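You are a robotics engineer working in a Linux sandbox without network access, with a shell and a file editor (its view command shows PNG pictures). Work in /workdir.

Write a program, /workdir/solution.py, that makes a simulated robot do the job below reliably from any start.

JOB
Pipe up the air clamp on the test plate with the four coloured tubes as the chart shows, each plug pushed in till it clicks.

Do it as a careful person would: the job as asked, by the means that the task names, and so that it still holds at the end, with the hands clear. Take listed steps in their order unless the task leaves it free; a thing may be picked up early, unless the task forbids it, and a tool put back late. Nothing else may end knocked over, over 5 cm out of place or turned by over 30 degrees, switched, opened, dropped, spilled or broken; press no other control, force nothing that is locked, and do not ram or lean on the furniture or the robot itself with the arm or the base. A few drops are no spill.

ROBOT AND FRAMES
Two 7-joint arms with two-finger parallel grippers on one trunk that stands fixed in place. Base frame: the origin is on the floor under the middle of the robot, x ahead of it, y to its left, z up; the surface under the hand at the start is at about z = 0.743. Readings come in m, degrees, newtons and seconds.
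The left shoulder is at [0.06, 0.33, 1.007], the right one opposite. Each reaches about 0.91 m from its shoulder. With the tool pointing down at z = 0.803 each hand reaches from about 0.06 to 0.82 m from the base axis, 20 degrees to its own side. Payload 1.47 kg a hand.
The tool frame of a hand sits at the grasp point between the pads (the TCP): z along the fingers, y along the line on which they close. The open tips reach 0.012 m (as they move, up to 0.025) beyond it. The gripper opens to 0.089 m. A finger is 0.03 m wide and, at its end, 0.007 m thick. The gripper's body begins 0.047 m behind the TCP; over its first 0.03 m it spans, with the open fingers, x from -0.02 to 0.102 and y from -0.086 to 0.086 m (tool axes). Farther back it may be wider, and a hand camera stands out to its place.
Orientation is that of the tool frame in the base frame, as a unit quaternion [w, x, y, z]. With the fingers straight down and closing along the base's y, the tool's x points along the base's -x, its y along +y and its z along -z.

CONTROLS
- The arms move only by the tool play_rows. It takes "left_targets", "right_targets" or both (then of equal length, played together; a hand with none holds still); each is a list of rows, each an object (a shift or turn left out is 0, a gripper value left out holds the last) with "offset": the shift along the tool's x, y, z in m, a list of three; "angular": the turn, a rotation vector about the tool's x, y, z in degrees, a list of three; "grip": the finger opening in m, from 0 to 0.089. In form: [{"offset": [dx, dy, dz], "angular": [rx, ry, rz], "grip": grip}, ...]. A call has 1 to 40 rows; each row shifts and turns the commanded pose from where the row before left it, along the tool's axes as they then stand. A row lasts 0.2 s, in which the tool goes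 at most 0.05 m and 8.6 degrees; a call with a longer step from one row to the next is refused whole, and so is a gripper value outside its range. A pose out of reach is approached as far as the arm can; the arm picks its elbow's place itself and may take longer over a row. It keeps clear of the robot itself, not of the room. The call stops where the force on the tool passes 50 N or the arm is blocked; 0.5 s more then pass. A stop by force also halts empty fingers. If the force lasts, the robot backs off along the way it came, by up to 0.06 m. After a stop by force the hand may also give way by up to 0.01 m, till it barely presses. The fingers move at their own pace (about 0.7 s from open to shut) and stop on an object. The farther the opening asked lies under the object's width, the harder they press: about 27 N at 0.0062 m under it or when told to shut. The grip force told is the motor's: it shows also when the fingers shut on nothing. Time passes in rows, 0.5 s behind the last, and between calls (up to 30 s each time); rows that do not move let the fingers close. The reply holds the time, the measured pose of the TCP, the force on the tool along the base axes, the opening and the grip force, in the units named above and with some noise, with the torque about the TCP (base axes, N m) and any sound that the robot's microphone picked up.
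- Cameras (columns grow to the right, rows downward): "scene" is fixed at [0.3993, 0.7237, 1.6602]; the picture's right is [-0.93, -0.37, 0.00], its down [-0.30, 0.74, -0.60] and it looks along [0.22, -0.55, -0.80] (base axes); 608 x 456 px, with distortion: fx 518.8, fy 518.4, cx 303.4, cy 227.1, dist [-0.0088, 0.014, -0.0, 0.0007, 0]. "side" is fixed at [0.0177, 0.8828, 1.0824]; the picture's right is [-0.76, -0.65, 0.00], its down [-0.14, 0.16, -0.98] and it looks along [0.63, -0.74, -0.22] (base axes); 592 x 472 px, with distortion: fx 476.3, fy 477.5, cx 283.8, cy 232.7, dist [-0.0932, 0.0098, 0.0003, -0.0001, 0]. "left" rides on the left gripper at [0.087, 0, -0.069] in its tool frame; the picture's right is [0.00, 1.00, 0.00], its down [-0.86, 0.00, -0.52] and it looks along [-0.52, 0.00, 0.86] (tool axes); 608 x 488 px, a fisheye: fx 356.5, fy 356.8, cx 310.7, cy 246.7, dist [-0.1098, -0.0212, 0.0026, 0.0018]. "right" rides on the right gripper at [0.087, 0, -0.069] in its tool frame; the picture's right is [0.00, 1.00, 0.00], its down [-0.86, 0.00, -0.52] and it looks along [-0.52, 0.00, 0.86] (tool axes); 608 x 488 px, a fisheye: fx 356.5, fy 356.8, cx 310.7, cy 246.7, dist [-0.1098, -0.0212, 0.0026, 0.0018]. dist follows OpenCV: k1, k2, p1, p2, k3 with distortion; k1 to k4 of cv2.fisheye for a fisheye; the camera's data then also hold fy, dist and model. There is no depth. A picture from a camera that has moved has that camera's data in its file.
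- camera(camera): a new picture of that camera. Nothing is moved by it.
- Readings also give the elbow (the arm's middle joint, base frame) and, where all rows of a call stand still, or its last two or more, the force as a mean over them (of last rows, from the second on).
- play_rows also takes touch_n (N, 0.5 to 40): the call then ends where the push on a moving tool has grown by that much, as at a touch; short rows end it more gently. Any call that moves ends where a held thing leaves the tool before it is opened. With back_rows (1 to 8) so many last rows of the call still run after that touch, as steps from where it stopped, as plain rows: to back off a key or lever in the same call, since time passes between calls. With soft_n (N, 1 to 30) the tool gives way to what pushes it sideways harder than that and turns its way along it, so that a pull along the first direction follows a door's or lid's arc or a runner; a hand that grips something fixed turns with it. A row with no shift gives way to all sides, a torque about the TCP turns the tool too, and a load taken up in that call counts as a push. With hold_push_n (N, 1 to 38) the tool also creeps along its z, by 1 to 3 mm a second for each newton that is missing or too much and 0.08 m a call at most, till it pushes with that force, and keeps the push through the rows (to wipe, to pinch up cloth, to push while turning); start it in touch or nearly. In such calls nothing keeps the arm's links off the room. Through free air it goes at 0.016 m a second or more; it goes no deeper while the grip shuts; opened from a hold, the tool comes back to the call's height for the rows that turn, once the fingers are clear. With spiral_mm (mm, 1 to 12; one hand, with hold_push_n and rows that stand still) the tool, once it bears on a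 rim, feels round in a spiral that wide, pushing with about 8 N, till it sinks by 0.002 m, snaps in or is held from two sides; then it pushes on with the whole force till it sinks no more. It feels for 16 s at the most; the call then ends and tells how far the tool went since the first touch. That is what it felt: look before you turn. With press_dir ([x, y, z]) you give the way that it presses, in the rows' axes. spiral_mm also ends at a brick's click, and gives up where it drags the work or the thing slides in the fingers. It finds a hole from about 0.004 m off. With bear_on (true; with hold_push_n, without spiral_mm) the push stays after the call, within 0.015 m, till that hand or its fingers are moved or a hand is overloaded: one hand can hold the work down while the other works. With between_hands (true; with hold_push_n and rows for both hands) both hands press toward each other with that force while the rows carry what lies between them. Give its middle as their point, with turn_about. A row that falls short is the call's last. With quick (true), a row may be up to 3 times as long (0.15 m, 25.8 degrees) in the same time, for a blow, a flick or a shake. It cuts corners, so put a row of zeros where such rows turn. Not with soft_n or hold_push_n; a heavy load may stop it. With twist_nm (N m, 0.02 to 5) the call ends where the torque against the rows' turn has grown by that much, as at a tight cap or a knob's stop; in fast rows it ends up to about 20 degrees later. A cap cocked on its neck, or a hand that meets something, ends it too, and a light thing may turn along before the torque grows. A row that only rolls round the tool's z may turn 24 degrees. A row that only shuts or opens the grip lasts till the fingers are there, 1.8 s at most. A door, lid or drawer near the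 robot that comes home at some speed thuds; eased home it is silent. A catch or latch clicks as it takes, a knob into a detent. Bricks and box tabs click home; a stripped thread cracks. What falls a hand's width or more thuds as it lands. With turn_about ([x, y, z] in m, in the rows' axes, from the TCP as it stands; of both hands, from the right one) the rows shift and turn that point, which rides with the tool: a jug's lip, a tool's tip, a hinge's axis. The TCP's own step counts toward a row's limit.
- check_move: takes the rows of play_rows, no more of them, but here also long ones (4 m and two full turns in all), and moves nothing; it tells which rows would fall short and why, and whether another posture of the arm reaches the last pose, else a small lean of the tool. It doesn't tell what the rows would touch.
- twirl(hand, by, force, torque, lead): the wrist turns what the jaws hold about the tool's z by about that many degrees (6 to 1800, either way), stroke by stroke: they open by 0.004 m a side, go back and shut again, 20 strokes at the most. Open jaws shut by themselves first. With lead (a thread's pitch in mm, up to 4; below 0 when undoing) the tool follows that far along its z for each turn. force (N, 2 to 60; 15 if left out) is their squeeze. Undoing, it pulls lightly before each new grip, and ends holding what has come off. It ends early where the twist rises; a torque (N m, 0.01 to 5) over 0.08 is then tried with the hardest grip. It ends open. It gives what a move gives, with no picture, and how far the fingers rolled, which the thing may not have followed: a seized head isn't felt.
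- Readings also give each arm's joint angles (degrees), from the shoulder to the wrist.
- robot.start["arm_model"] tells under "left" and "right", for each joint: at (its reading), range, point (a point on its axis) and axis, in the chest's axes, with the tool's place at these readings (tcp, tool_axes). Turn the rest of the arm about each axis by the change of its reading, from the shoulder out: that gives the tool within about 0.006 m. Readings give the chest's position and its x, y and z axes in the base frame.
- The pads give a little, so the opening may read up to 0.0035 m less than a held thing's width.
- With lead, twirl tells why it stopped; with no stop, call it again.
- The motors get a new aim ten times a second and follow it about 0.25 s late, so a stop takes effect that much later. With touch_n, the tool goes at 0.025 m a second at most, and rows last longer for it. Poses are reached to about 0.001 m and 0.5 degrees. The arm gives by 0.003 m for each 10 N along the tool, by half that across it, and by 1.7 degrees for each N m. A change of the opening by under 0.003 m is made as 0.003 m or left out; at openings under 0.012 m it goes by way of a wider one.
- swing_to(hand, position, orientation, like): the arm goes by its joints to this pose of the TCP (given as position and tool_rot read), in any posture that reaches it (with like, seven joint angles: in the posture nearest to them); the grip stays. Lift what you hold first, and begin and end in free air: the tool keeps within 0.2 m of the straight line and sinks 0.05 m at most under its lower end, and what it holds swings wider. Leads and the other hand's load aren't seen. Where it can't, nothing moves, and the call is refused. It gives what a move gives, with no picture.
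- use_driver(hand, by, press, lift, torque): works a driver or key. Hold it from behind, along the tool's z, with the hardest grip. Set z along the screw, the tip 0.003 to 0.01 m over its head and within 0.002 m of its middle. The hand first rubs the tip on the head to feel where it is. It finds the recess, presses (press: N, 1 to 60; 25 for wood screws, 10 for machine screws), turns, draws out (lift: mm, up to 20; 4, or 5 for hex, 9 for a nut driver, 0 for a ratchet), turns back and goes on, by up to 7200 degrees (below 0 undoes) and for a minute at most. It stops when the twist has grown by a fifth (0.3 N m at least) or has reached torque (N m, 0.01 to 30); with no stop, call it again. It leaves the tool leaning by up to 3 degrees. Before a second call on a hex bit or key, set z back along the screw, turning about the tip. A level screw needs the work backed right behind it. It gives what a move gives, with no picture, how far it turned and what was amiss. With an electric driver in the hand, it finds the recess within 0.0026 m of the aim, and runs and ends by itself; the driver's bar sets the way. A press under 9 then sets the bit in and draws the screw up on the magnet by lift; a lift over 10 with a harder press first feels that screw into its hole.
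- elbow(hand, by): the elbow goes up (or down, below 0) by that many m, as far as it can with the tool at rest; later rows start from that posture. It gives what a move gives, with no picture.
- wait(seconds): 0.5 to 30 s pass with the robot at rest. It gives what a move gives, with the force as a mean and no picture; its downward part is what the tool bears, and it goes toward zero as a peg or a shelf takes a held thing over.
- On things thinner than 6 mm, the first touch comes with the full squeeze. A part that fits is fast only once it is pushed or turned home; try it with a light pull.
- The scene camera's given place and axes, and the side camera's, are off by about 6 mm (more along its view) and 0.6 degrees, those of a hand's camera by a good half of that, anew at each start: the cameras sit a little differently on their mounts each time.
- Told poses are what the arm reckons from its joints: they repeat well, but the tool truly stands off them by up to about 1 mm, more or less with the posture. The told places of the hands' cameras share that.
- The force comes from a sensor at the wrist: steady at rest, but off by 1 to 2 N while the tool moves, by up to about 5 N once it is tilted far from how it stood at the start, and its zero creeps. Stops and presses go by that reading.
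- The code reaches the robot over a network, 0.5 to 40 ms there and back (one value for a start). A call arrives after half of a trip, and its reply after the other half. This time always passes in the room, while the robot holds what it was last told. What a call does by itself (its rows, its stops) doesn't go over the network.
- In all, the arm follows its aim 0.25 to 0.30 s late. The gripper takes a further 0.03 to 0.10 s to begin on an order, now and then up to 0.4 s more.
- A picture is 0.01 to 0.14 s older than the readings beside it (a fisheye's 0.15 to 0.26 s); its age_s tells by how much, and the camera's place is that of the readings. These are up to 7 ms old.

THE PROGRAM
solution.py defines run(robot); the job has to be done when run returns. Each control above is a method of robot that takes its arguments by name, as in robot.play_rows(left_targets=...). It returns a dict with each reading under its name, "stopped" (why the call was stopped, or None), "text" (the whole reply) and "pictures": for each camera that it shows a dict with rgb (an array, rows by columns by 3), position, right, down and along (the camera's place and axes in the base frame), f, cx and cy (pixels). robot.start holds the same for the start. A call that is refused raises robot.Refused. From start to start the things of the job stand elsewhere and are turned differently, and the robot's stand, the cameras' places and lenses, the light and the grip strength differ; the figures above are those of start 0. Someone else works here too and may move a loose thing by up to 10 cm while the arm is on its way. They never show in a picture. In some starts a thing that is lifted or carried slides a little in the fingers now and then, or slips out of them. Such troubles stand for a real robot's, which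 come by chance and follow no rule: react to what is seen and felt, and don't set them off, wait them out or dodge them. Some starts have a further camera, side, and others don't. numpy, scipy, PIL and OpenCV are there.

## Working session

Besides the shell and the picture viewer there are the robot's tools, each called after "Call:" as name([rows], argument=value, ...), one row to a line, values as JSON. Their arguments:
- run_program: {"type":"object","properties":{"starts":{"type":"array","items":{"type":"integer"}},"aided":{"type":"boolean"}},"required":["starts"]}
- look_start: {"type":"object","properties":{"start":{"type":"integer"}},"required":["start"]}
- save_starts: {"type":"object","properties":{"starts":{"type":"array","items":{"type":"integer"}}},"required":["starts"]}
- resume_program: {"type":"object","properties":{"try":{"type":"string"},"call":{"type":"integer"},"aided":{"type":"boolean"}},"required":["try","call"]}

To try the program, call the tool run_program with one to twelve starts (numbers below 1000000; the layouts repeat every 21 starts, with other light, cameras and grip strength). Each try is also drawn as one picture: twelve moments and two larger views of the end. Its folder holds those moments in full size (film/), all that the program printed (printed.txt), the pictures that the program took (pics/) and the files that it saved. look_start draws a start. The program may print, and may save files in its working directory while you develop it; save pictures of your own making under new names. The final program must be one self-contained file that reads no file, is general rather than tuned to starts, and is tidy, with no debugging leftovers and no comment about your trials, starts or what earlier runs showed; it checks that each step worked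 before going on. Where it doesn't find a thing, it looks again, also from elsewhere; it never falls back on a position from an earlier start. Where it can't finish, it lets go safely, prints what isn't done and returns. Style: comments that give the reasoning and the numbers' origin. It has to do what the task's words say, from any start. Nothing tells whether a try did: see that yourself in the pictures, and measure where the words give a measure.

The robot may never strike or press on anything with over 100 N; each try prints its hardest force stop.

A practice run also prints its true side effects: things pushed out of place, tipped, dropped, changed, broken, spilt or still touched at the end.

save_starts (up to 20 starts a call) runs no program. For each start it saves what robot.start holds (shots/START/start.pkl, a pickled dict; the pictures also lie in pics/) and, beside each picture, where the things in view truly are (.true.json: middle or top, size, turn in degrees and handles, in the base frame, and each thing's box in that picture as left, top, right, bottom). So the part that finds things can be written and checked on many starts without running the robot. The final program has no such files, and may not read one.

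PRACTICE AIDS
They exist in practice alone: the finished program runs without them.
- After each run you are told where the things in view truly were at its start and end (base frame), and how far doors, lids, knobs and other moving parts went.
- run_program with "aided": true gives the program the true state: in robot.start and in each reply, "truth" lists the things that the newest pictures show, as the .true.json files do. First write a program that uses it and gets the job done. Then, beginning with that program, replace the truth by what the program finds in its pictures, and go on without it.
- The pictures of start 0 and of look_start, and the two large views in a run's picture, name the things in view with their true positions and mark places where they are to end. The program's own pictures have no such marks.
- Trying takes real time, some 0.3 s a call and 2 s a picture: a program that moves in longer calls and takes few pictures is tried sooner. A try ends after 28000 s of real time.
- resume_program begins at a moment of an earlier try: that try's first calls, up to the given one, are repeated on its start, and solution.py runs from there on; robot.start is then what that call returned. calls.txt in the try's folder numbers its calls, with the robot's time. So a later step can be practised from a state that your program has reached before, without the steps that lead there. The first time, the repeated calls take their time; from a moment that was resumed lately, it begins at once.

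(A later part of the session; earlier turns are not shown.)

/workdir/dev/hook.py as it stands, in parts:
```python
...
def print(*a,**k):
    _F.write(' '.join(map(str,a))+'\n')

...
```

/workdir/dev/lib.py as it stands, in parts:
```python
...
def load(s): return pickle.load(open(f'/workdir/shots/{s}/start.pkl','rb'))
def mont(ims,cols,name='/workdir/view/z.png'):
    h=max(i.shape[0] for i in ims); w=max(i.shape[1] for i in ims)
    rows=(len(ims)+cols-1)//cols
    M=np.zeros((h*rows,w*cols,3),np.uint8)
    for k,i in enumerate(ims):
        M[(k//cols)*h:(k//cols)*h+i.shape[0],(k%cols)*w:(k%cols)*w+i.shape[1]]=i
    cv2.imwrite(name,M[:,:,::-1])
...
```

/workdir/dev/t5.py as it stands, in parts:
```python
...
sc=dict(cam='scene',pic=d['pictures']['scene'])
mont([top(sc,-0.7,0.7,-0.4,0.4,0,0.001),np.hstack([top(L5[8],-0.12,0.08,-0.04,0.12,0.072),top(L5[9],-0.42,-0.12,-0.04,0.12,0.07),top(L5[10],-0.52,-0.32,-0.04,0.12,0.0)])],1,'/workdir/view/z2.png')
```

Call:
run_program(starts=[210,211,214,215,219,220,225,226,227,230,212,217], aided=false)

```text
start 210: the program ran to its end; ended at 609 s after 376 calls; force stops 0; side effects: none; picture: runs/026_start210/film.png
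truly, at the start (base frame, m): yellow air tube middle [0.646, -0.219, 0.753]; yellow plug middle [0.553, -0.091, 0.752], turned 27.0 degrees; yellow plug middle [0.736, -0.349, 0.752], turned -138.0 degrees; blue air tube middle [0.692, 0.156, 0.75]; blue plug middle [0.685, 0.318, 0.752], turned -1.0 degrees; blue plug middle [0.677, -0.005, 0.752], turned 178.0 degrees; red air tube middle [0.621, -0.145, 0.75]; red plug middle [0.62, 0.087, 0.752], turned 0.0 degrees; red plug middle [0.597, -0.376, 0.752], turned 5.0 degrees; green air tube middle [0.654, 0.336, 0.75]; green plug middle [0.639, 0.493, 0.752], turned 2.0 degrees; green plug middle [0.645, 0.179, 0.752], turned -180.0 degrees
truly, at the end (base frame, m): yellow air tube middle [0.619, 0.331, 0.789]; yellow plug middle [0.702, 0.275, 0.79], turned -89.0 degrees; yellow plug middle [0.702, 0.39, 0.79], turned -88.0 degrees; blue air tube middle [0.618, 0.162, 0.781]; blue plug middle [0.702, 0.1, 0.79], turned 58.0 degrees; blue plug middle [0.702, 0.225, 0.79], turned 93.0 degrees; red air tube middle [0.614, -0.11, 0.769]; red plug middle [0.702, 0.05, 0.79], turned -82.0 degrees; red plug middle [0.702, -0.269, 0.79], turned -110.0 degrees; green air tube middle [0.622, -0.061, 0.778]; green plug middle [0.702, 0.0, 0.79], turned 33.0 degrees; green plug middle [0.701, -0.111, 0.79], turned 85.0 degrees; piping chart middle [0.949, -0.025, 0.873], turned -92.0 degrees
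left hand: blue tube at [0.704 0.156 0.749] to a better place
left hand: blue plug at [0.634 0.32  0.753] to P
  that failed: another tube is too near the blue plug at [0.634 0.32  0.752]
left hand: yellow plug at [ 0.584 -0.074  0.753] to G
left hand: yellow plug at [0.394 0.234 0.747] to M
left hand: blue tube at [0.63  0.161 0.749] to a better place
left hand: blue plug at [0.542 0.172 0.753] to P
left hand: blue plug at [0.382 0.138 0.747] to OUT
right hand: red plug at [ 0.597 -0.375  0.752] to NOSE
left hand: red plug at [0.416 0.057 0.747] to A
  that failed: a move was stopped: stopped in row 6 (left hand): the held thing left the tool; the commanded pose is now the measured one
right hand: red tube at [ 0.451 -0.033  0.743] to a better place
left hand: red plug at [0.447 0.073 0.747] to A
left hand: green plug at [0.641 0.491 0.752] to B
right hand: green plug at [ 0.392 -0.024  0.746] to REAR
done: all eight plugs clicked in

start 211: the program ran to its end; ended at 483 s after 299 calls; force stops 0; side effects: none; picture: runs/026_start211/film.png
truly, at the start (base frame, m): yellow air tube middle [0.504, -0.222, 0.75]; yellow plug middle [0.499, -0.065, 0.752], turned -1.0 degrees; yellow plug middle [0.487, -0.379, 0.752], turned 177.0 degrees; blue air tube middle [0.582, 0.233, 0.753]; blue plug middle [0.51, 0.378, 0.752], turned 24.0 degrees; blue plug middle [0.626, 0.078, 0.752], turned -161.0 degrees; red air tube middle [0.615, -0.213, 0.75]; red plug middle [0.564, 0.014, 0.752], turned 12.0 degrees; red plug middle [0.643, -0.443, 0.752], turned -175.0 degrees; green air tube middle [0.568, 0.234, 0.75]; green plug middle [0.619, 0.384, 0.752], turned -27.0 degrees; green plug middle [0.521, 0.083, 0.752], turned 171.0 degrees
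truly, at the end (base frame, m): yellow air tube middle [0.569, 0.281, 0.784]; yellow plug middle [0.652, 0.225, 0.79], turned 41.0 degrees; yellow plug middle [0.652, 0.34, 0.79], turned 84.0 degrees; blue air tube middle [0.568, 0.113, 0.784]; blue plug middle [0.652, 0.175, 0.79], turned 93.0 degrees; blue plug middle [0.652, 0.05, 0.79], turned 91.0 degrees; red air tube middle [0.562, -0.161, 0.769]; red plug middle [0.652, -0.319, 0.79], turned -79.0 degrees; red plug middle [0.652, 0.0, 0.79], turned 94.0 degrees; green air tube middle [0.571, -0.103, 0.777]; green plug middle [0.652, -0.05, 0.79], turned 86.0 degrees; green plug middle [0.652, -0.161, 0.79], turned 136.0 degrees; piping chart middle [0.926, 0.09, 0.873], turned -92.0 degrees
right hand: red plug at [0.564 0.012 0.752] to NOSE
left hand: red plug at [ 0.336 -0.026  0.746] to A
right hand: green plug at [0.522 0.083 0.752] to REAR
left hand: green plug at [ 0.342 -0.133  0.746] to B
left hand: blue plug at [0.499 0.343 0.752] to OUT
right hand: blue plug at [0.332 0.124 0.746] to P
left hand: yellow plug at [ 0.484 -0.071  0.752] to G
left hand: yellow plug at [0.344 0.191 0.746] to M
done: all eight plugs clicked in

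start 214: the program ran to its end; ended at 668 s after 390 calls; force stops 0; side effects: none; picture: runs/026_start214/film.png
truly, at the start (base frame, m): yellow air tube middle [0.65, -0.177, 0.75]; yellow plug middle [0.638, -0.02, 0.752], turned 1.0 degrees; yellow plug middle [0.638, -0.334, 0.752], turned 179.0 degrees; blue air tube middle [0.639, 0.119, 0.755]; blue plug middle [0.802, 0.123, 0.753], turned -95.0 degrees; blue plug middle [0.476, 0.123, 0.747], turned 104.0 degrees; red air tube middle [0.58, -0.197, 0.75]; red plug middle [0.599, 0.035, 0.752], turned -6.0 degrees; red plug middle [0.538, -0.425, 0.752], turned 168.0 degrees; green air tube middle [0.566, 0.282, 0.75]; green plug middle [0.519, 0.432, 0.752], turned 12.0 degrees; green plug middle [0.598, 0.127, 0.752], turned -163.0 degrees
truly, at the end (base frame, m): yellow air tube middle [0.619, 0.281, 0.784]; yellow plug middle [0.702, 0.225, 0.79], turned -78.0 degrees; yellow plug middle [0.702, 0.34, 0.79], turned 75.0 degrees; blue air tube middle [0.62, 0.116, 0.775]; blue plug middle [0.702, 0.175, 0.79], turned 84.0 degrees; blue plug middle [0.702, 0.05, 0.79], turned 112.0 degrees; red air tube middle [0.61, -0.16, 0.774]; red plug middle [0.702, -0.319, 0.79], turned -52.0 degrees; red plug middle [0.702, 0.0, 0.79], turned 91.0 degrees; green air tube middle [0.619, -0.105, 0.784]; green plug middle [0.702, -0.05, 0.79], turned 91.0 degrees; green plug middle [0.702, -0.161, 0.79], turned 86.0 degrees; piping chart middle [0.932, 0.036, 0.873], turned -93.0 degrees
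left hand: yellow plug at [ 0.639 -0.022  0.752] to G
left hand: yellow plug at [0.392 0.197 0.746] to M
right hand: red plug at [ 0.537 -0.424  0.752] to NOSE
  that failed: a move was stopped: stopped in row 5 (right hand): the held thing left the tool; the commanded pose is now the measured one
right hand: red plug at [0.603 0.018 0.752] to NOSE
left hand: red plug at [ 0.382 -0.032  0.746] to A
  that failed: the fingers came down on something beside the red plug at [ 0.379 -0.029  0.738]
right hand: red tube at [ 0.432 -0.105  0.743] to a better place
left hand: red plug at [0.459 0.012 0.746] to A
  that failed: another tube is too near the red plug at [0.459 0.013 0.746]
left hand: red plug at [0.459 0.011 0.746] to A
left hand: blue tube at [0.625 0.11  0.749] to a better place
left hand: blue plug at [0.515 0.075 0.752] to P
left hand: blue plug at [0.381 0.088 0.746] to OUT
left hand: green tube at [0.556 0.338 0.749] to a better place
right hand: green plug at [0.506 0.105 0.752] to B
right hand: green plug at [ 0.394 -0.059  0.746] to REAR
done: all eight plugs clicked in

start 215: the simulator could not run this start; take another

start 219: the program ran to its end; ended at 614 s after 359 calls; force stops 0; side effects: none; picture: runs/026_start219/film.png
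truly, at the start (base frame, m): yellow air tube middle [0.67, -0.353, 0.75]; yellow plug middle [0.661, -0.196, 0.752], turned 0.0 degrees; yellow plug middle [0.655, -0.51, 0.752], turned 178.0 degrees; blue air tube middle [0.599, -0.044, 0.75]; blue plug middle [0.595, 0.118, 0.752], turned -2.0 degrees; blue plug middle [0.579, -0.205, 0.752], turned 176.0 degrees; red air tube middle [0.651, -0.349, 0.75]; red plug middle [0.639, -0.117, 0.752], turned 2.0 degrees; red plug middle [0.64, -0.581, 0.752], turned 176.0 degrees; green air tube middle [0.611, 0.154, 0.75]; green plug middle [0.574, 0.307, 0.752], turned 10.0 degrees; green plug middle [0.625, -0.003, 0.752], turned -172.0 degrees
truly, at the end (base frame, m): yellow air tube middle [0.619, 0.132, 0.783]; yellow plug middle [0.702, 0.075, 0.79], turned 65.0 degrees; yellow plug middle [0.702, 0.19, 0.79], turned 87.0 degrees; blue air tube middle [0.619, -0.041, 0.778]; blue plug middle [0.702, 0.025, 0.79], turned -84.0 degrees; blue plug middle [0.702, -0.1, 0.79], turned 92.0 degrees; red air tube middle [0.612, -0.31, 0.777]; red plug middle [0.702, -0.15, 0.79], turned -89.0 degrees; red plug middle [0.702, -0.469, 0.79], turned -84.0 degrees; green air tube middle [0.619, -0.255, 0.785]; green plug middle [0.701, -0.311, 0.79], turned -95.0 degrees; green plug middle [0.702, -0.2, 0.79], turned -100.0 degrees
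left hand: blue plug at [0.595 0.117 0.752] to OUT
right hand: blue plug at [0.382 0.    0.746] to P
right hand: yellow tube at [ 0.657 -0.463  0.748] to a better place
left hand: green tube at [0.621 0.163 0.748] to a better place
right hand: green plug at [ 0.534 -0.285  0.752] to B
right hand: green plug at [ 0.391 -0.177  0.746] to REAR
right hand: red plug at [ 0.555 -0.574  0.752] to NOSE
right hand: red plug at [ 0.438 -0.124  0.746] to A
right hand: yellow tube at [ 0.629 -0.367  0.748] to a better place
left hand: yellow plug at [0.538 0.048 0.752] to G
left hand: yellow plug at [0.397 0.084 0.746] to M
  that failed: a move was stopped: stopped in row 6 (left hand): the held thing left the tool; the commanded pose is now the measured one
left hand: yellow plug at [0.4   0.083 0.746] to M
done: all eight plugs clicked in

start 220: the program ran to its end; ended at 639 s after 382 calls; force stops 0; side effects: none; picture: runs/026_start220/film.png
truly, at the start (base frame, m): yellow air tube middle [0.466, -0.292, 0.75]; yellow plug middle [0.477, -0.136, 0.752], turned -7.0 degrees; yellow plug middle [0.433, -0.446, 0.752], turned 171.0 degrees; blue air tube middle [0.429, 0.226, 0.752]; blue plug middle [0.272, 0.191, 0.734], turned -91.0 degrees; blue plug middle [0.584, 0.277, 0.753], turned 111.0 degrees; red air tube middle [0.511, -0.092, 0.75]; red plug middle [0.492, 0.14, 0.752], turned 3.0 degrees; red plug middle [0.515, -0.324, 0.752], turned -178.0 degrees; green air tube middle [0.587, 0.104, 0.75]; green plug middle [0.546, 0.255, 0.752], turned 13.0 degrees; green plug middle [0.599, -0.052, 0.752], turned -174.0 degrees; piping chart middle [0.846, -0.097, 0.873], turned -91.0 degrees
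truly, at the end (base frame, m): yellow air tube middle [0.519, 0.231, 0.784]; yellow plug middle [0.602, 0.175, 0.79], turned -78.0 degrees; yellow plug middle [0.602, 0.29, 0.79], turned -68.0 degrees; blue air tube middle [0.518, 0.063, 0.784]; blue plug middle [0.602, 0.125, 0.79], turned 89.0 degrees; blue plug middle [0.602, 0.0, 0.79], turned 89.0 degrees; red air tube middle [0.51, -0.21, 0.773]; red plug middle [0.602, -0.369, 0.79], turned -82.0 degrees; red plug middle [0.602, -0.05, 0.79], turned 94.0 degrees; green air tube middle [0.524, -0.161, 0.773]; green plug middle [0.602, -0.1, 0.79], turned -81.0 degrees; green plug middle [0.602, -0.211, 0.79], turned 92.0 degrees; piping chart middle [0.846, -0.097, 0.873], turned -91.0 degrees
left hand: blue tube at [0.436 0.22  0.749] to a better place
left hand: green tube at [0.556 0.217 0.749] to a better place
right hand: red plug at [ 0.515 -0.322  0.753] to NOSE
  that failed: a move was stopped: stopped in row 3 (right hand): the held thing left the tool; the commanded pose is now the measured one
right hand: red plug at [0.493 0.138 0.753] to NOSE
left hand: red plug at [ 0.304 -0.067  0.747] to A
right hand: blue plug at [ 0.449 -0.087  0.753] to OUT
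left hand: blue tube at [0.36  0.085 0.743] to a better place
right hand: blue plug at [ 0.342 -0.015  0.747] to P
left hand: green plug at [0.469 0.238 0.753] to B
right hand: green plug at [ 0.293 -0.125  0.747] to REAR
right hand: yellow tube at [ 0.466 -0.322  0.749] to a better place
left hand: yellow plug at [0.433 0.051 0.753] to G
left hand: yellow plug at [0.293 0.15  0.747] to M
done: all eight plugs clicked in

start 225: the program ran to its end; ended at 772 s after 443 calls; force stops 0; side effects: none; picture: runs/026_start225/film.png
truly, at the start (base frame, m): yellow air tube middle [0.519, -0.38, 0.75]; yellow plug middle [0.488, -0.226, 0.752], turned 8.0 degrees; yellow plug middle [0.527, -0.537, 0.752], turned -174.0 degrees; blue air tube middle [0.544, -0.009, 0.75]; blue plug middle [0.525, 0.152, 0.752], turned 3.0 degrees; blue plug middle [0.539, -0.171, 0.752], turned -179.0 degrees; red air tube middle [0.642, -0.389, 0.75]; red plug middle [0.634, -0.156, 0.752], turned -3.0 degrees; red plug middle [0.649, -0.622, 0.752], turned -178.0 degrees; green air tube middle [0.593, 0.128, 0.75]; green plug middle [0.594, 0.285, 0.752], turned -4.0 degrees; green plug middle [0.57, -0.027, 0.752], turned 175.0 degrees
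truly, at the end (base frame, m): yellow air tube middle [0.573, 0.135, 0.774]; yellow plug middle [0.652, 0.19, 0.79], turned -95.0 degrees; yellow plug middle [0.652, 0.075, 0.79], turned -93.0 degrees; blue air tube middle [0.567, -0.039, 0.783]; blue plug middle [0.652, 0.025, 0.79], turned -90.0 degrees; blue plug middle [0.652, -0.1, 0.79], turned -112.0 degrees; red air tube middle [0.564, -0.31, 0.769]; red plug middle [0.652, -0.15, 0.79], turned -83.0 degrees; red plug middle [0.652, -0.469, 0.79], turned -107.0 degrees; green air tube middle [0.571, -0.256, 0.776]; green plug middle [0.652, -0.311, 0.79], turned 90.0 degrees; green plug middle [0.652, -0.2, 0.79], turned 90.0 degrees; piping chart middle [0.916, -0.069, 0.873], turned -92.0 degrees
right hand: blue plug at [ 0.54  -0.172  0.753] to P
left hand: blue plug at [ 0.332 -0.046  0.747] to OUT
  that failed: the fingers came down on something beside the blue plug at [ 0.328 -0.045  0.74 ]
left hand: blue tube at [ 0.407 -0.06   0.744] to a better place
left hand: blue plug at [0.378 0.054 0.747] to OUT
right hand: green plug at [ 0.571 -0.028  0.753] to B
  that failed: the two looks at the green plug at [ 0.571 -0.028  0.753] disagree
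left hand: green tube at [0.607 0.158 0.75 ] to a better place
right hand: yellow plug at [ 0.528 -0.539  0.753] to G
left hand: yellow plug at [0.343 0.083 0.747] to M
right hand: red plug at [ 0.651 -0.625  0.753] to NOSE
right hand: red tube at [ 0.335 -0.37   0.744] to a better place
right hand: red plug at [ 0.365 -0.14   0.747] to A
left hand: green tube at [0.562 0.121 0.75 ] to a better place
  that failed: the green tube at [0.562 0.121 0.75 ] is gone, or there is no room beside it
left hand: green tube at [0.536 0.214 0.75 ] to a better place
right hand: green plug at [ 0.499 -0.257  0.753] to B
  that failed: another tube is too near the green plug at [ 0.5   -0.257  0.753]
right hand: green plug at [0.479 0.053 0.753] to B
  that failed: the green plug has slid in the fingers
right hand: green plug at [ 0.59  -0.235  0.753] to B
  that failed: the green plug at [ 0.59  -0.233  0.754] cannot be taken as it lies
right hand: green plug at [ 0.37  -0.012  0.747] to B
right hand: green plug at [ 0.367 -0.094  0.747] to REAR
done: all eight plugs clicked in

start 226: the program ran to its end; ended at 606 s after 349 calls; force stops 0; side effects: none; picture: runs/026_start226/film.png
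truly, at the start (base frame, m): yellow air tube middle [0.517, -0.146, 0.75]; yellow plug middle [0.43, -0.015, 0.746], turned 28.0 degrees; yellow plug middle [0.587, -0.287, 0.753], turned -113.0 degrees; blue air tube middle [0.601, 0.123, 0.75]; blue plug middle [0.537, 0.272, 0.752], turned 20.0 degrees; blue plug middle [0.643, -0.034, 0.752], turned -161.0 degrees; red air tube middle [0.55, -0.201, 0.75]; red plug middle [0.515, 0.027, 0.752], turned 17.0 degrees; red plug middle [0.54, -0.432, 0.752], turned 21.0 degrees; green air tube middle [0.693, 0.212, 0.75]; green plug middle [0.66, 0.365, 0.752], turned 10.0 degrees; green plug middle [0.7, 0.055, 0.752], turned -175.0 degrees
truly, at the end (base frame, m): yellow air tube middle [0.623, 0.288, 0.777]; yellow plug middle [0.702, 0.225, 0.79], turned -177.0 degrees; yellow plug middle [0.702, 0.34, 0.79], turned 89.0 degrees; blue air tube middle [0.617, 0.112, 0.782]; blue plug middle [0.702, 0.05, 0.79], turned -85.0 degrees; blue plug middle [0.702, 0.175, 0.79], turned 103.0 degrees; red air tube middle [0.613, -0.16, 0.774]; red plug middle [0.702, 0.0, 0.79], turned -80.0 degrees; red plug middle [0.702, -0.319, 0.79], turned 107.0 degrees; green air tube middle [0.619, -0.105, 0.781]; green plug middle [0.702, -0.161, 0.79], turned 84.0 degrees; green plug middle [0.702, -0.05, 0.79], turned -120.0 degrees; piping chart middle [0.962, 0.05, 0.873], turned -92.0 degrees
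left hand: blue plug at [0.537 0.271 0.752] to P
left hand: blue plug at [0.381 0.085 0.746] to OUT
left hand: green tube at [0.686 0.275 0.748] to a better place
left hand: green tube at [0.656 0.133 0.748] to a better place
right hand: red plug at [ 0.54  -0.431  0.752] to NOSE
left hand: red plug at [0.441 0.027 0.746] to A
left hand: green tube at [0.586 0.21  0.748] to a better place
right hand: green plug at [ 0.535 -0.116  0.752] to B
right hand: green plug at [ 0.393 -0.078  0.746] to REAR
left hand: yellow plug at [ 0.448 -0.046  0.746] to G
  that failed: the yellow tube caught on something or slipped
left hand: yellow plug at [0.463 0.008 0.746] to G
left hand: yellow plug at [0.395 0.197 0.746] to M
done: all eight plugs clicked in

start 227: the program ran to its end; ended at 591 s after 345 calls; force stops 0; side effects: none; picture: runs/026_start227/film.png
truly, at the start (base frame, m): yellow air tube middle [0.628, -0.204, 0.752]; yellow plug middle [0.653, -0.049, 0.759], turned -165.0 degrees; yellow plug middle [0.626, -0.361, 0.752], turned -6.0 degrees; blue air tube middle [0.618, 0.148, 0.75]; blue plug middle [0.645, 0.308, 0.752], turned -13.0 degrees; blue plug middle [0.575, -0.009, 0.752], turned 168.0 degrees; red air tube middle [0.683, -0.202, 0.75]; red plug middle [0.639, 0.025, 0.753], turned 21.0 degrees; red plug middle [0.698, -0.434, 0.752], turned -175.0 degrees; green air tube middle [0.657, 0.288, 0.756]; green plug middle [0.539, 0.391, 0.752], turned 51.0 degrees
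truly, at the end (base frame, m): yellow air tube middle [0.621, 0.239, 0.78]; yellow plug middle [0.702, 0.175, 0.79], turned 91.0 degrees; yellow plug middle [0.702, 0.29, 0.79], turned 90.0 degrees; blue air tube middle [0.622, 0.067, 0.773]; blue plug middle [0.702, 0.125, 0.79], turned 92.0 degrees; blue plug middle [0.702, 0.0, 0.79], turned 172.0 degrees; red air tube middle [0.613, -0.21, 0.775]; red plug middle [0.702, -0.05, 0.79], turned 79.0 degrees; red plug middle [0.702, -0.369, 0.79], turned -91.0 degrees; green air tube middle [0.619, -0.155, 0.783]; green plug middle [0.702, -0.1, 0.79], turned 91.0 degrees; green plug middle [0.702, -0.211, 0.79], turned 90.0 degrees; piping chart middle [0.93, 0.043, 0.873], turned -93.0 degrees
right hand: yellow tube at [ 0.615 -0.209  0.749] to a better place
left hand: yellow plug at [ 0.611 -0.067  0.752] to G
left hand: yellow plug at [0.395 0.158 0.746] to M
right hand: red tube at [ 0.683 -0.156  0.749] to a better place
right hand: red plug at [0.621 0.027 0.752] to A
right hand: red plug at [ 0.403 -0.369  0.746] to NOSE
right hand: blue plug at [ 0.574 -0.008  0.752] to P
left hand: blue plug at [0.381 0.053 0.746] to OUT
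left hand: green tube at [0.545 0.29  0.749] to a better place
right hand: green plug at [0.529 0.099 0.752] to B
right hand: green plug at [ 0.399 -0.081  0.746] to REAR
done: all eight plugs clicked in

start 230: the program ran to its end; ended at 687 s after 392 calls; force stops 0; side effects: none; picture: runs/026_start230/film.png
truly, at the start (base frame, m): yellow air tube middle [0.639, -0.332, 0.752]; yellow plug middle [0.569, -0.193, 0.753], turned -117.0 degrees; yellow plug middle [0.672, -0.485, 0.752], turned 13.0 degrees; blue air tube middle [0.636, 0.019, 0.753]; blue plug middle [0.554, 0.157, 0.752], turned 29.0 degrees; blue plug middle [0.687, -0.135, 0.752], turned -159.0 degrees; red air tube middle [0.607, -0.313, 0.75]; red plug middle [0.571, -0.083, 0.752], turned 9.0 degrees; red plug middle [0.619, -0.545, 0.752], turned 176.0 degrees; green air tube middle [0.629, 0.116, 0.75]; green plug middle [0.605, 0.269, 0.752], turned 11.0 degrees; green plug middle [0.605, -0.036, 0.752], turned 167.0 degrees
truly, at the end (base frame, m): yellow air tube middle [0.619, 0.131, 0.786]; yellow plug middle [0.702, 0.075, 0.79], turned -89.0 degrees; yellow plug middle [0.702, 0.19, 0.79], turned -84.0 degrees; blue air tube middle [0.619, -0.04, 0.779]; blue plug middle [0.702, 0.025, 0.79], turned -89.0 degrees; blue plug middle [0.702, -0.1, 0.79], turned -90.0 degrees; red air tube middle [0.613, -0.311, 0.776]; red plug middle [0.702, -0.15, 0.79], turned 93.0 degrees; red plug middle [0.702, -0.469, 0.79], turned -97.0 degrees; green air tube middle [0.62, -0.254, 0.778]; green plug middle [0.702, -0.311, 0.79], turned 100.0 degrees; green plug middle [0.702, -0.2, 0.79], turned -98.0 degrees; piping chart middle [0.938, -0.152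, 0.873], turned -87.0 degrees
left hand: blue plug at [0.555 0.156 0.753] to OUT
right hand: blue plug at [ 0.383 -0.012  0.746] to P
right hand: yellow tube at [ 0.654 -0.329  0.749] to a better place
right hand: yellow tube at [ 0.59  -0.33   0.749] to a better place
right hand: green plug at [ 0.634 -0.039  0.752] to B
right hand: yellow tube at [ 0.52  -0.106  0.749] to a better place
  that failed: a move was stopped: stopped in row 4 (right hand): the held thing left the tool; the commanded pose is now the measured one
right hand: red plug at [0.553 0.146 0.752] to A
right hand: red plug at [ 0.523 -0.525  0.752] to NOSE
right hand: yellow plug at [ 0.478 -0.249  0.747] to a better place
left hand: yellow plug at [ 0.44  -0.239  0.747] to G
  that failed: a move was stopped: stopped in row 6 (left hand): the held thing left the tool; the commanded pose is now the measured one
right hand: green tube at [ 0.538 -0.013  0.749] to a better place
right hand: green plug at [ 0.422 -0.293  0.746] to REAR
left hand: yellow plug at [0.521 0.066 0.753] to G
left hand: yellow plug at [0.393 0.078 0.747] to M
done: all eight plugs clicked in

start 212: the program ran to its end; ended at 526 s after 319 calls; force stops 0; side effects: none; picture: runs/026_start212/film.png
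truly, at the start (base frame, m): yellow air tube middle [0.497, -0.234, 0.75]; yellow plug middle [0.486, -0.077, 0.752], turned 1.0 degrees; yellow plug middle [0.484, -0.391, 0.752], turned 179.0 degrees; blue air tube middle [0.555, 0.042, 0.75]; blue plug middle [0.547, 0.204, 0.752], turned 0.0 degrees; blue plug middle [0.542, -0.12, 0.752], turned 179.0 degrees; red air tube middle [0.627, -0.112, 0.75]; red plug middle [0.613, 0.12, 0.753], turned 7.0 degrees; red plug middle [0.618, -0.344, 0.753], turned 174.0 degrees; green air tube middle [0.58, 0.102, 0.75]; green plug middle [0.575, 0.26, 0.752], turned -3.0 degrees; green plug middle [0.573, -0.056, 0.752], turned -177.0 degrees; piping chart middle [0.879, -0.1, 0.873], turned -89.0 degrees
truly, at the end (base frame, m): yellow air tube middle [0.569, 0.231, 0.785]; yellow plug middle [0.652, 0.175, 0.79], turned -96.0 degrees; yellow plug middle [0.652, 0.29, 0.79], turned 44.0 degrees; blue air tube middle [0.571, 0.065, 0.775]; blue plug middle [0.652, 0.125, 0.79], turned 90.0 degrees; blue plug middle [0.652, 0.0, 0.79], turned -122.0 degrees; red air tube middle [0.563, -0.21, 0.776]; red plug middle [0.652, -0.05, 0.79], turned -85.0 degrees; red plug middle [0.652, -0.369, 0.79], turned 103.0 degrees; green air tube middle [0.573, -0.162, 0.774]; green plug middle [0.652, -0.1, 0.79], turned -82.0 degrees; green plug middle [0.652, -0.212, 0.79], turned 89.0 degrees; piping chart middle [0.879, -0.1, 0.873], turned -89.0 degrees
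left hand: yellow plug at [ 0.486 -0.079  0.752] to G
left hand: yellow plug at [0.341 0.165 0.746] to M
right hand: blue plug at [ 0.542 -0.119  0.752] to P
left hand: blue plug at [0.331 0.022 0.746] to OUT
right hand: red tube at [ 0.64  -0.152  0.749] to a better place
left hand: green plug at [0.574 0.256 0.752] to B
right hand: green plug at [ 0.343 -0.101  0.746] to REAR
right hand: red plug at [ 0.574 -0.349  0.752] to NOSE
left hand: red plug at [ 0.353 -0.05   0.746] to A
done: all eight plugs clicked in

start 217: the program ran to its end; ended at 633 s after 377 calls; force stops 0; side effects: none; picture: runs/026_start217/film.png
truly, at the start (base frame, m): yellow air tube middle [0.527, -0.246, 0.75]; yellow plug middle [0.533, -0.089, 0.752], turned -5.0 degrees; yellow plug middle [0.498, -0.4, 0.752], turned 173.0 degrees; blue air tube middle [0.591, 0.155, 0.75]; blue plug middle [0.634, 0.311, 0.752], turned -19.0 degrees; blue plug middle [0.526, 0.006, 0.753], turned 151.0 degrees; red air tube middle [0.611, -0.124, 0.75]; red plug middle [0.625, 0.107, 0.752], turned -5.0 degrees; red plug middle [0.573, -0.353, 0.752], turned 169.0 degrees; green air tube middle [0.546, 0.195, 0.751]; green plug middle [0.505, 0.347, 0.752], turned -168.0 degrees; green plug middle [0.565, 0.039, 0.753], turned -16.0 degrees
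truly, at the end (base frame, m): yellow air tube middle [0.569, 0.232, 0.786]; yellow plug middle [0.652, 0.175, 0.79], turned -89.0 degrees; yellow plug middle [0.652, 0.29, 0.79], turned -89.0 degrees; blue air tube middle [0.567, 0.061, 0.783]; blue plug middle [0.652, 0.125, 0.79], turned -84.0 degrees; blue plug middle [0.652, 0.0, 0.79], turned -94.0 degrees; red air tube middle [0.565, -0.21, 0.769]; red plug middle [0.652, -0.05, 0.79], turned -83.0 degrees; red plug middle [0.652, -0.369, 0.79], turned -165.0 degrees; green air tube middle [0.571, -0.16, 0.778]; green plug middle [0.652, -0.211, 0.79], turned 92.0 degrees; green plug middle [0.652, -0.1, 0.79], turned 89.0 degrees
right hand: red plug at [ 0.573 -0.353  0.753] to NOSE
right hand: red tube at [ 0.458 -0.125  0.749] to a better place
left hand: red plug at [ 0.379 -0.034  0.747] to A
right hand: blue plug at [0.527 0.007 0.753] to P
left hand: blue plug at [0.333 0.05  0.747] to OUT
  that failed: the fingers came down on something beside the blue plug at [0.329 0.05  0.74 ]
right hand: blue tube at [0.41  0.035 0.743] to a better place
left hand: blue plug at [0.379 0.158 0.747] to OUT
left hand: green tube at [0.525 0.206 0.749] to a better place
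right hand: green plug at [ 0.465 -0.237  0.753] to B
right hand: green plug at [ 0.342 -0.119  0.747] to REAR
right hand: yellow tube at [ 0.513 -0.326  0.749] to a better place
left hand: yellow plug at [0.467 0.053 0.753] to G
left hand: yellow plug at [0.342 0.153 0.747] to M
done: all eight plugs clicked in
```

View /workdir/runs/026_start230/film.png

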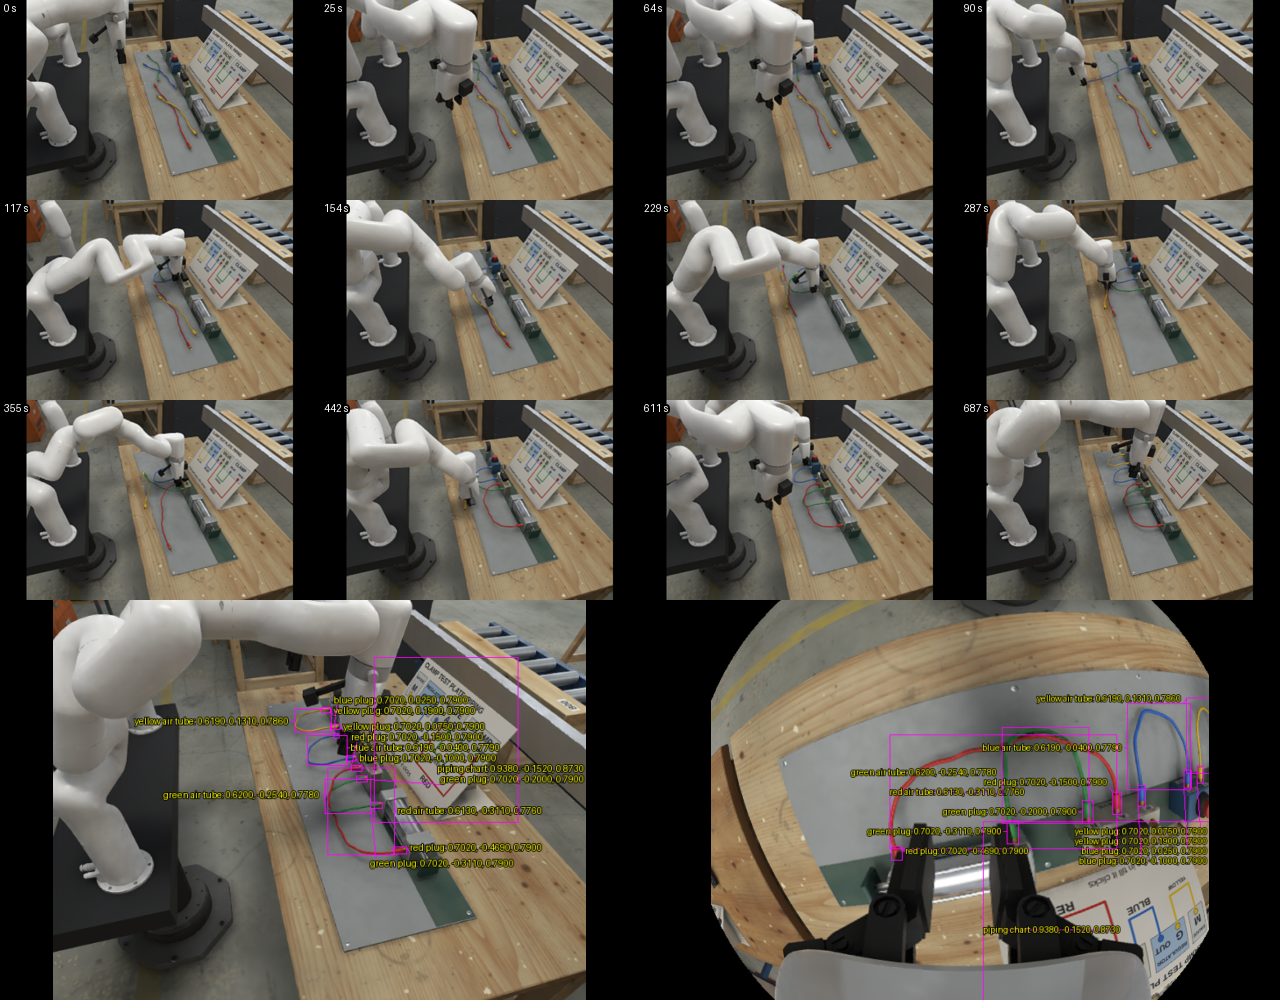

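```bash
cd /workdir; ls runs/026_start230 runs/026_start230/film; ls runs/026_start230/pics | head -5;  ls runs/026_start230/pics | wc -l; ls runs/026_start215 2>&1 | head; cat dev/sh2.py
```

```text
runs/026_start230:
calls.txt
film
film.png
pics
printed.txt
solution.py

runs/026_start230/film:
00_0s.png
01_25s.png
02_64s.png
03_90s.png
04_117s.png
05_154s.png
06_229s.png
07_287s.png
08_355s.png
09_442s.png
10_611s.png
11_687s.png
000_left.json
000_left.png
000_right.json
000_right.png
000_scene.json
152
ls: cannot access 'runs/026_start215': No such file or directory
from lib import *
# sh2.py cols scale run:idx run:idx ...
ims=[]
for a in sys.argv[3:]:
    r,i=a.split(':'); v=view(r,int(i)); ims.append(label(cv2.resize(v.rgb[::-1,::-1],None,fx=float(sys.argv[2]),fy=float(sys.argv[2]),interpolation=cv2.INTER_AREA),a[-6:],0.5))
mont(ims,int(sys.argv[1]))
```

```bash
cd /workdir; cat > dev/charts.py <<'EOF'
import glob, json, cv2, numpy as np, sys
pre = sys.argv[1]
ims=[]
for d in sorted(glob.glob(f'/workdir/runs/{pre}_start*')):
    fs = sorted(glob.glob(d+'/pics/*_right.png'))
    im = cv2.imread(fs[1])[::-1,::-1]
    im = np.ascontiguousarray(im[0:330])
    cv2.putText(im, d[-3:], (5,20), 0, 0.7, (0,255,255), 2)
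    ims.append(im)
while len(ims)%3: ims.append(np.zeros_like(ims[0]))
m = np.vstack([np.hstack(ims[i:i+3]) for i in range(0,len(ims),3)])
cv2.imwrite('/workdir/view/z.png', m); print(m.shape)
ims=[]
for d in sorted(glob.glob(f'/workdir/runs/{pre}_start*')):
    fs = sorted(glob.glob(d+'/film/*.png'))
    im = cv2.imread(fs[-1]); im = cv2.resize(im,(608,456))
    cv2.putText(im, d[-3:], (5,20), 0, 0.7, (0,255,255), 2)
    ims.append(im)
while len(ims)%3: ims.append(np.zeros_like(ims[0]))
m = np.vstack([np.hstack(ims[i:i+3]) for i in range(0,len(ims),3)])
cv2.imwrite('/workdir/view/z2.png', m); print(m.shape)
EOF
python3 dev/charts.py 026
```

```text
(1320, 1824, 3)
(1824, 1824, 3)
```

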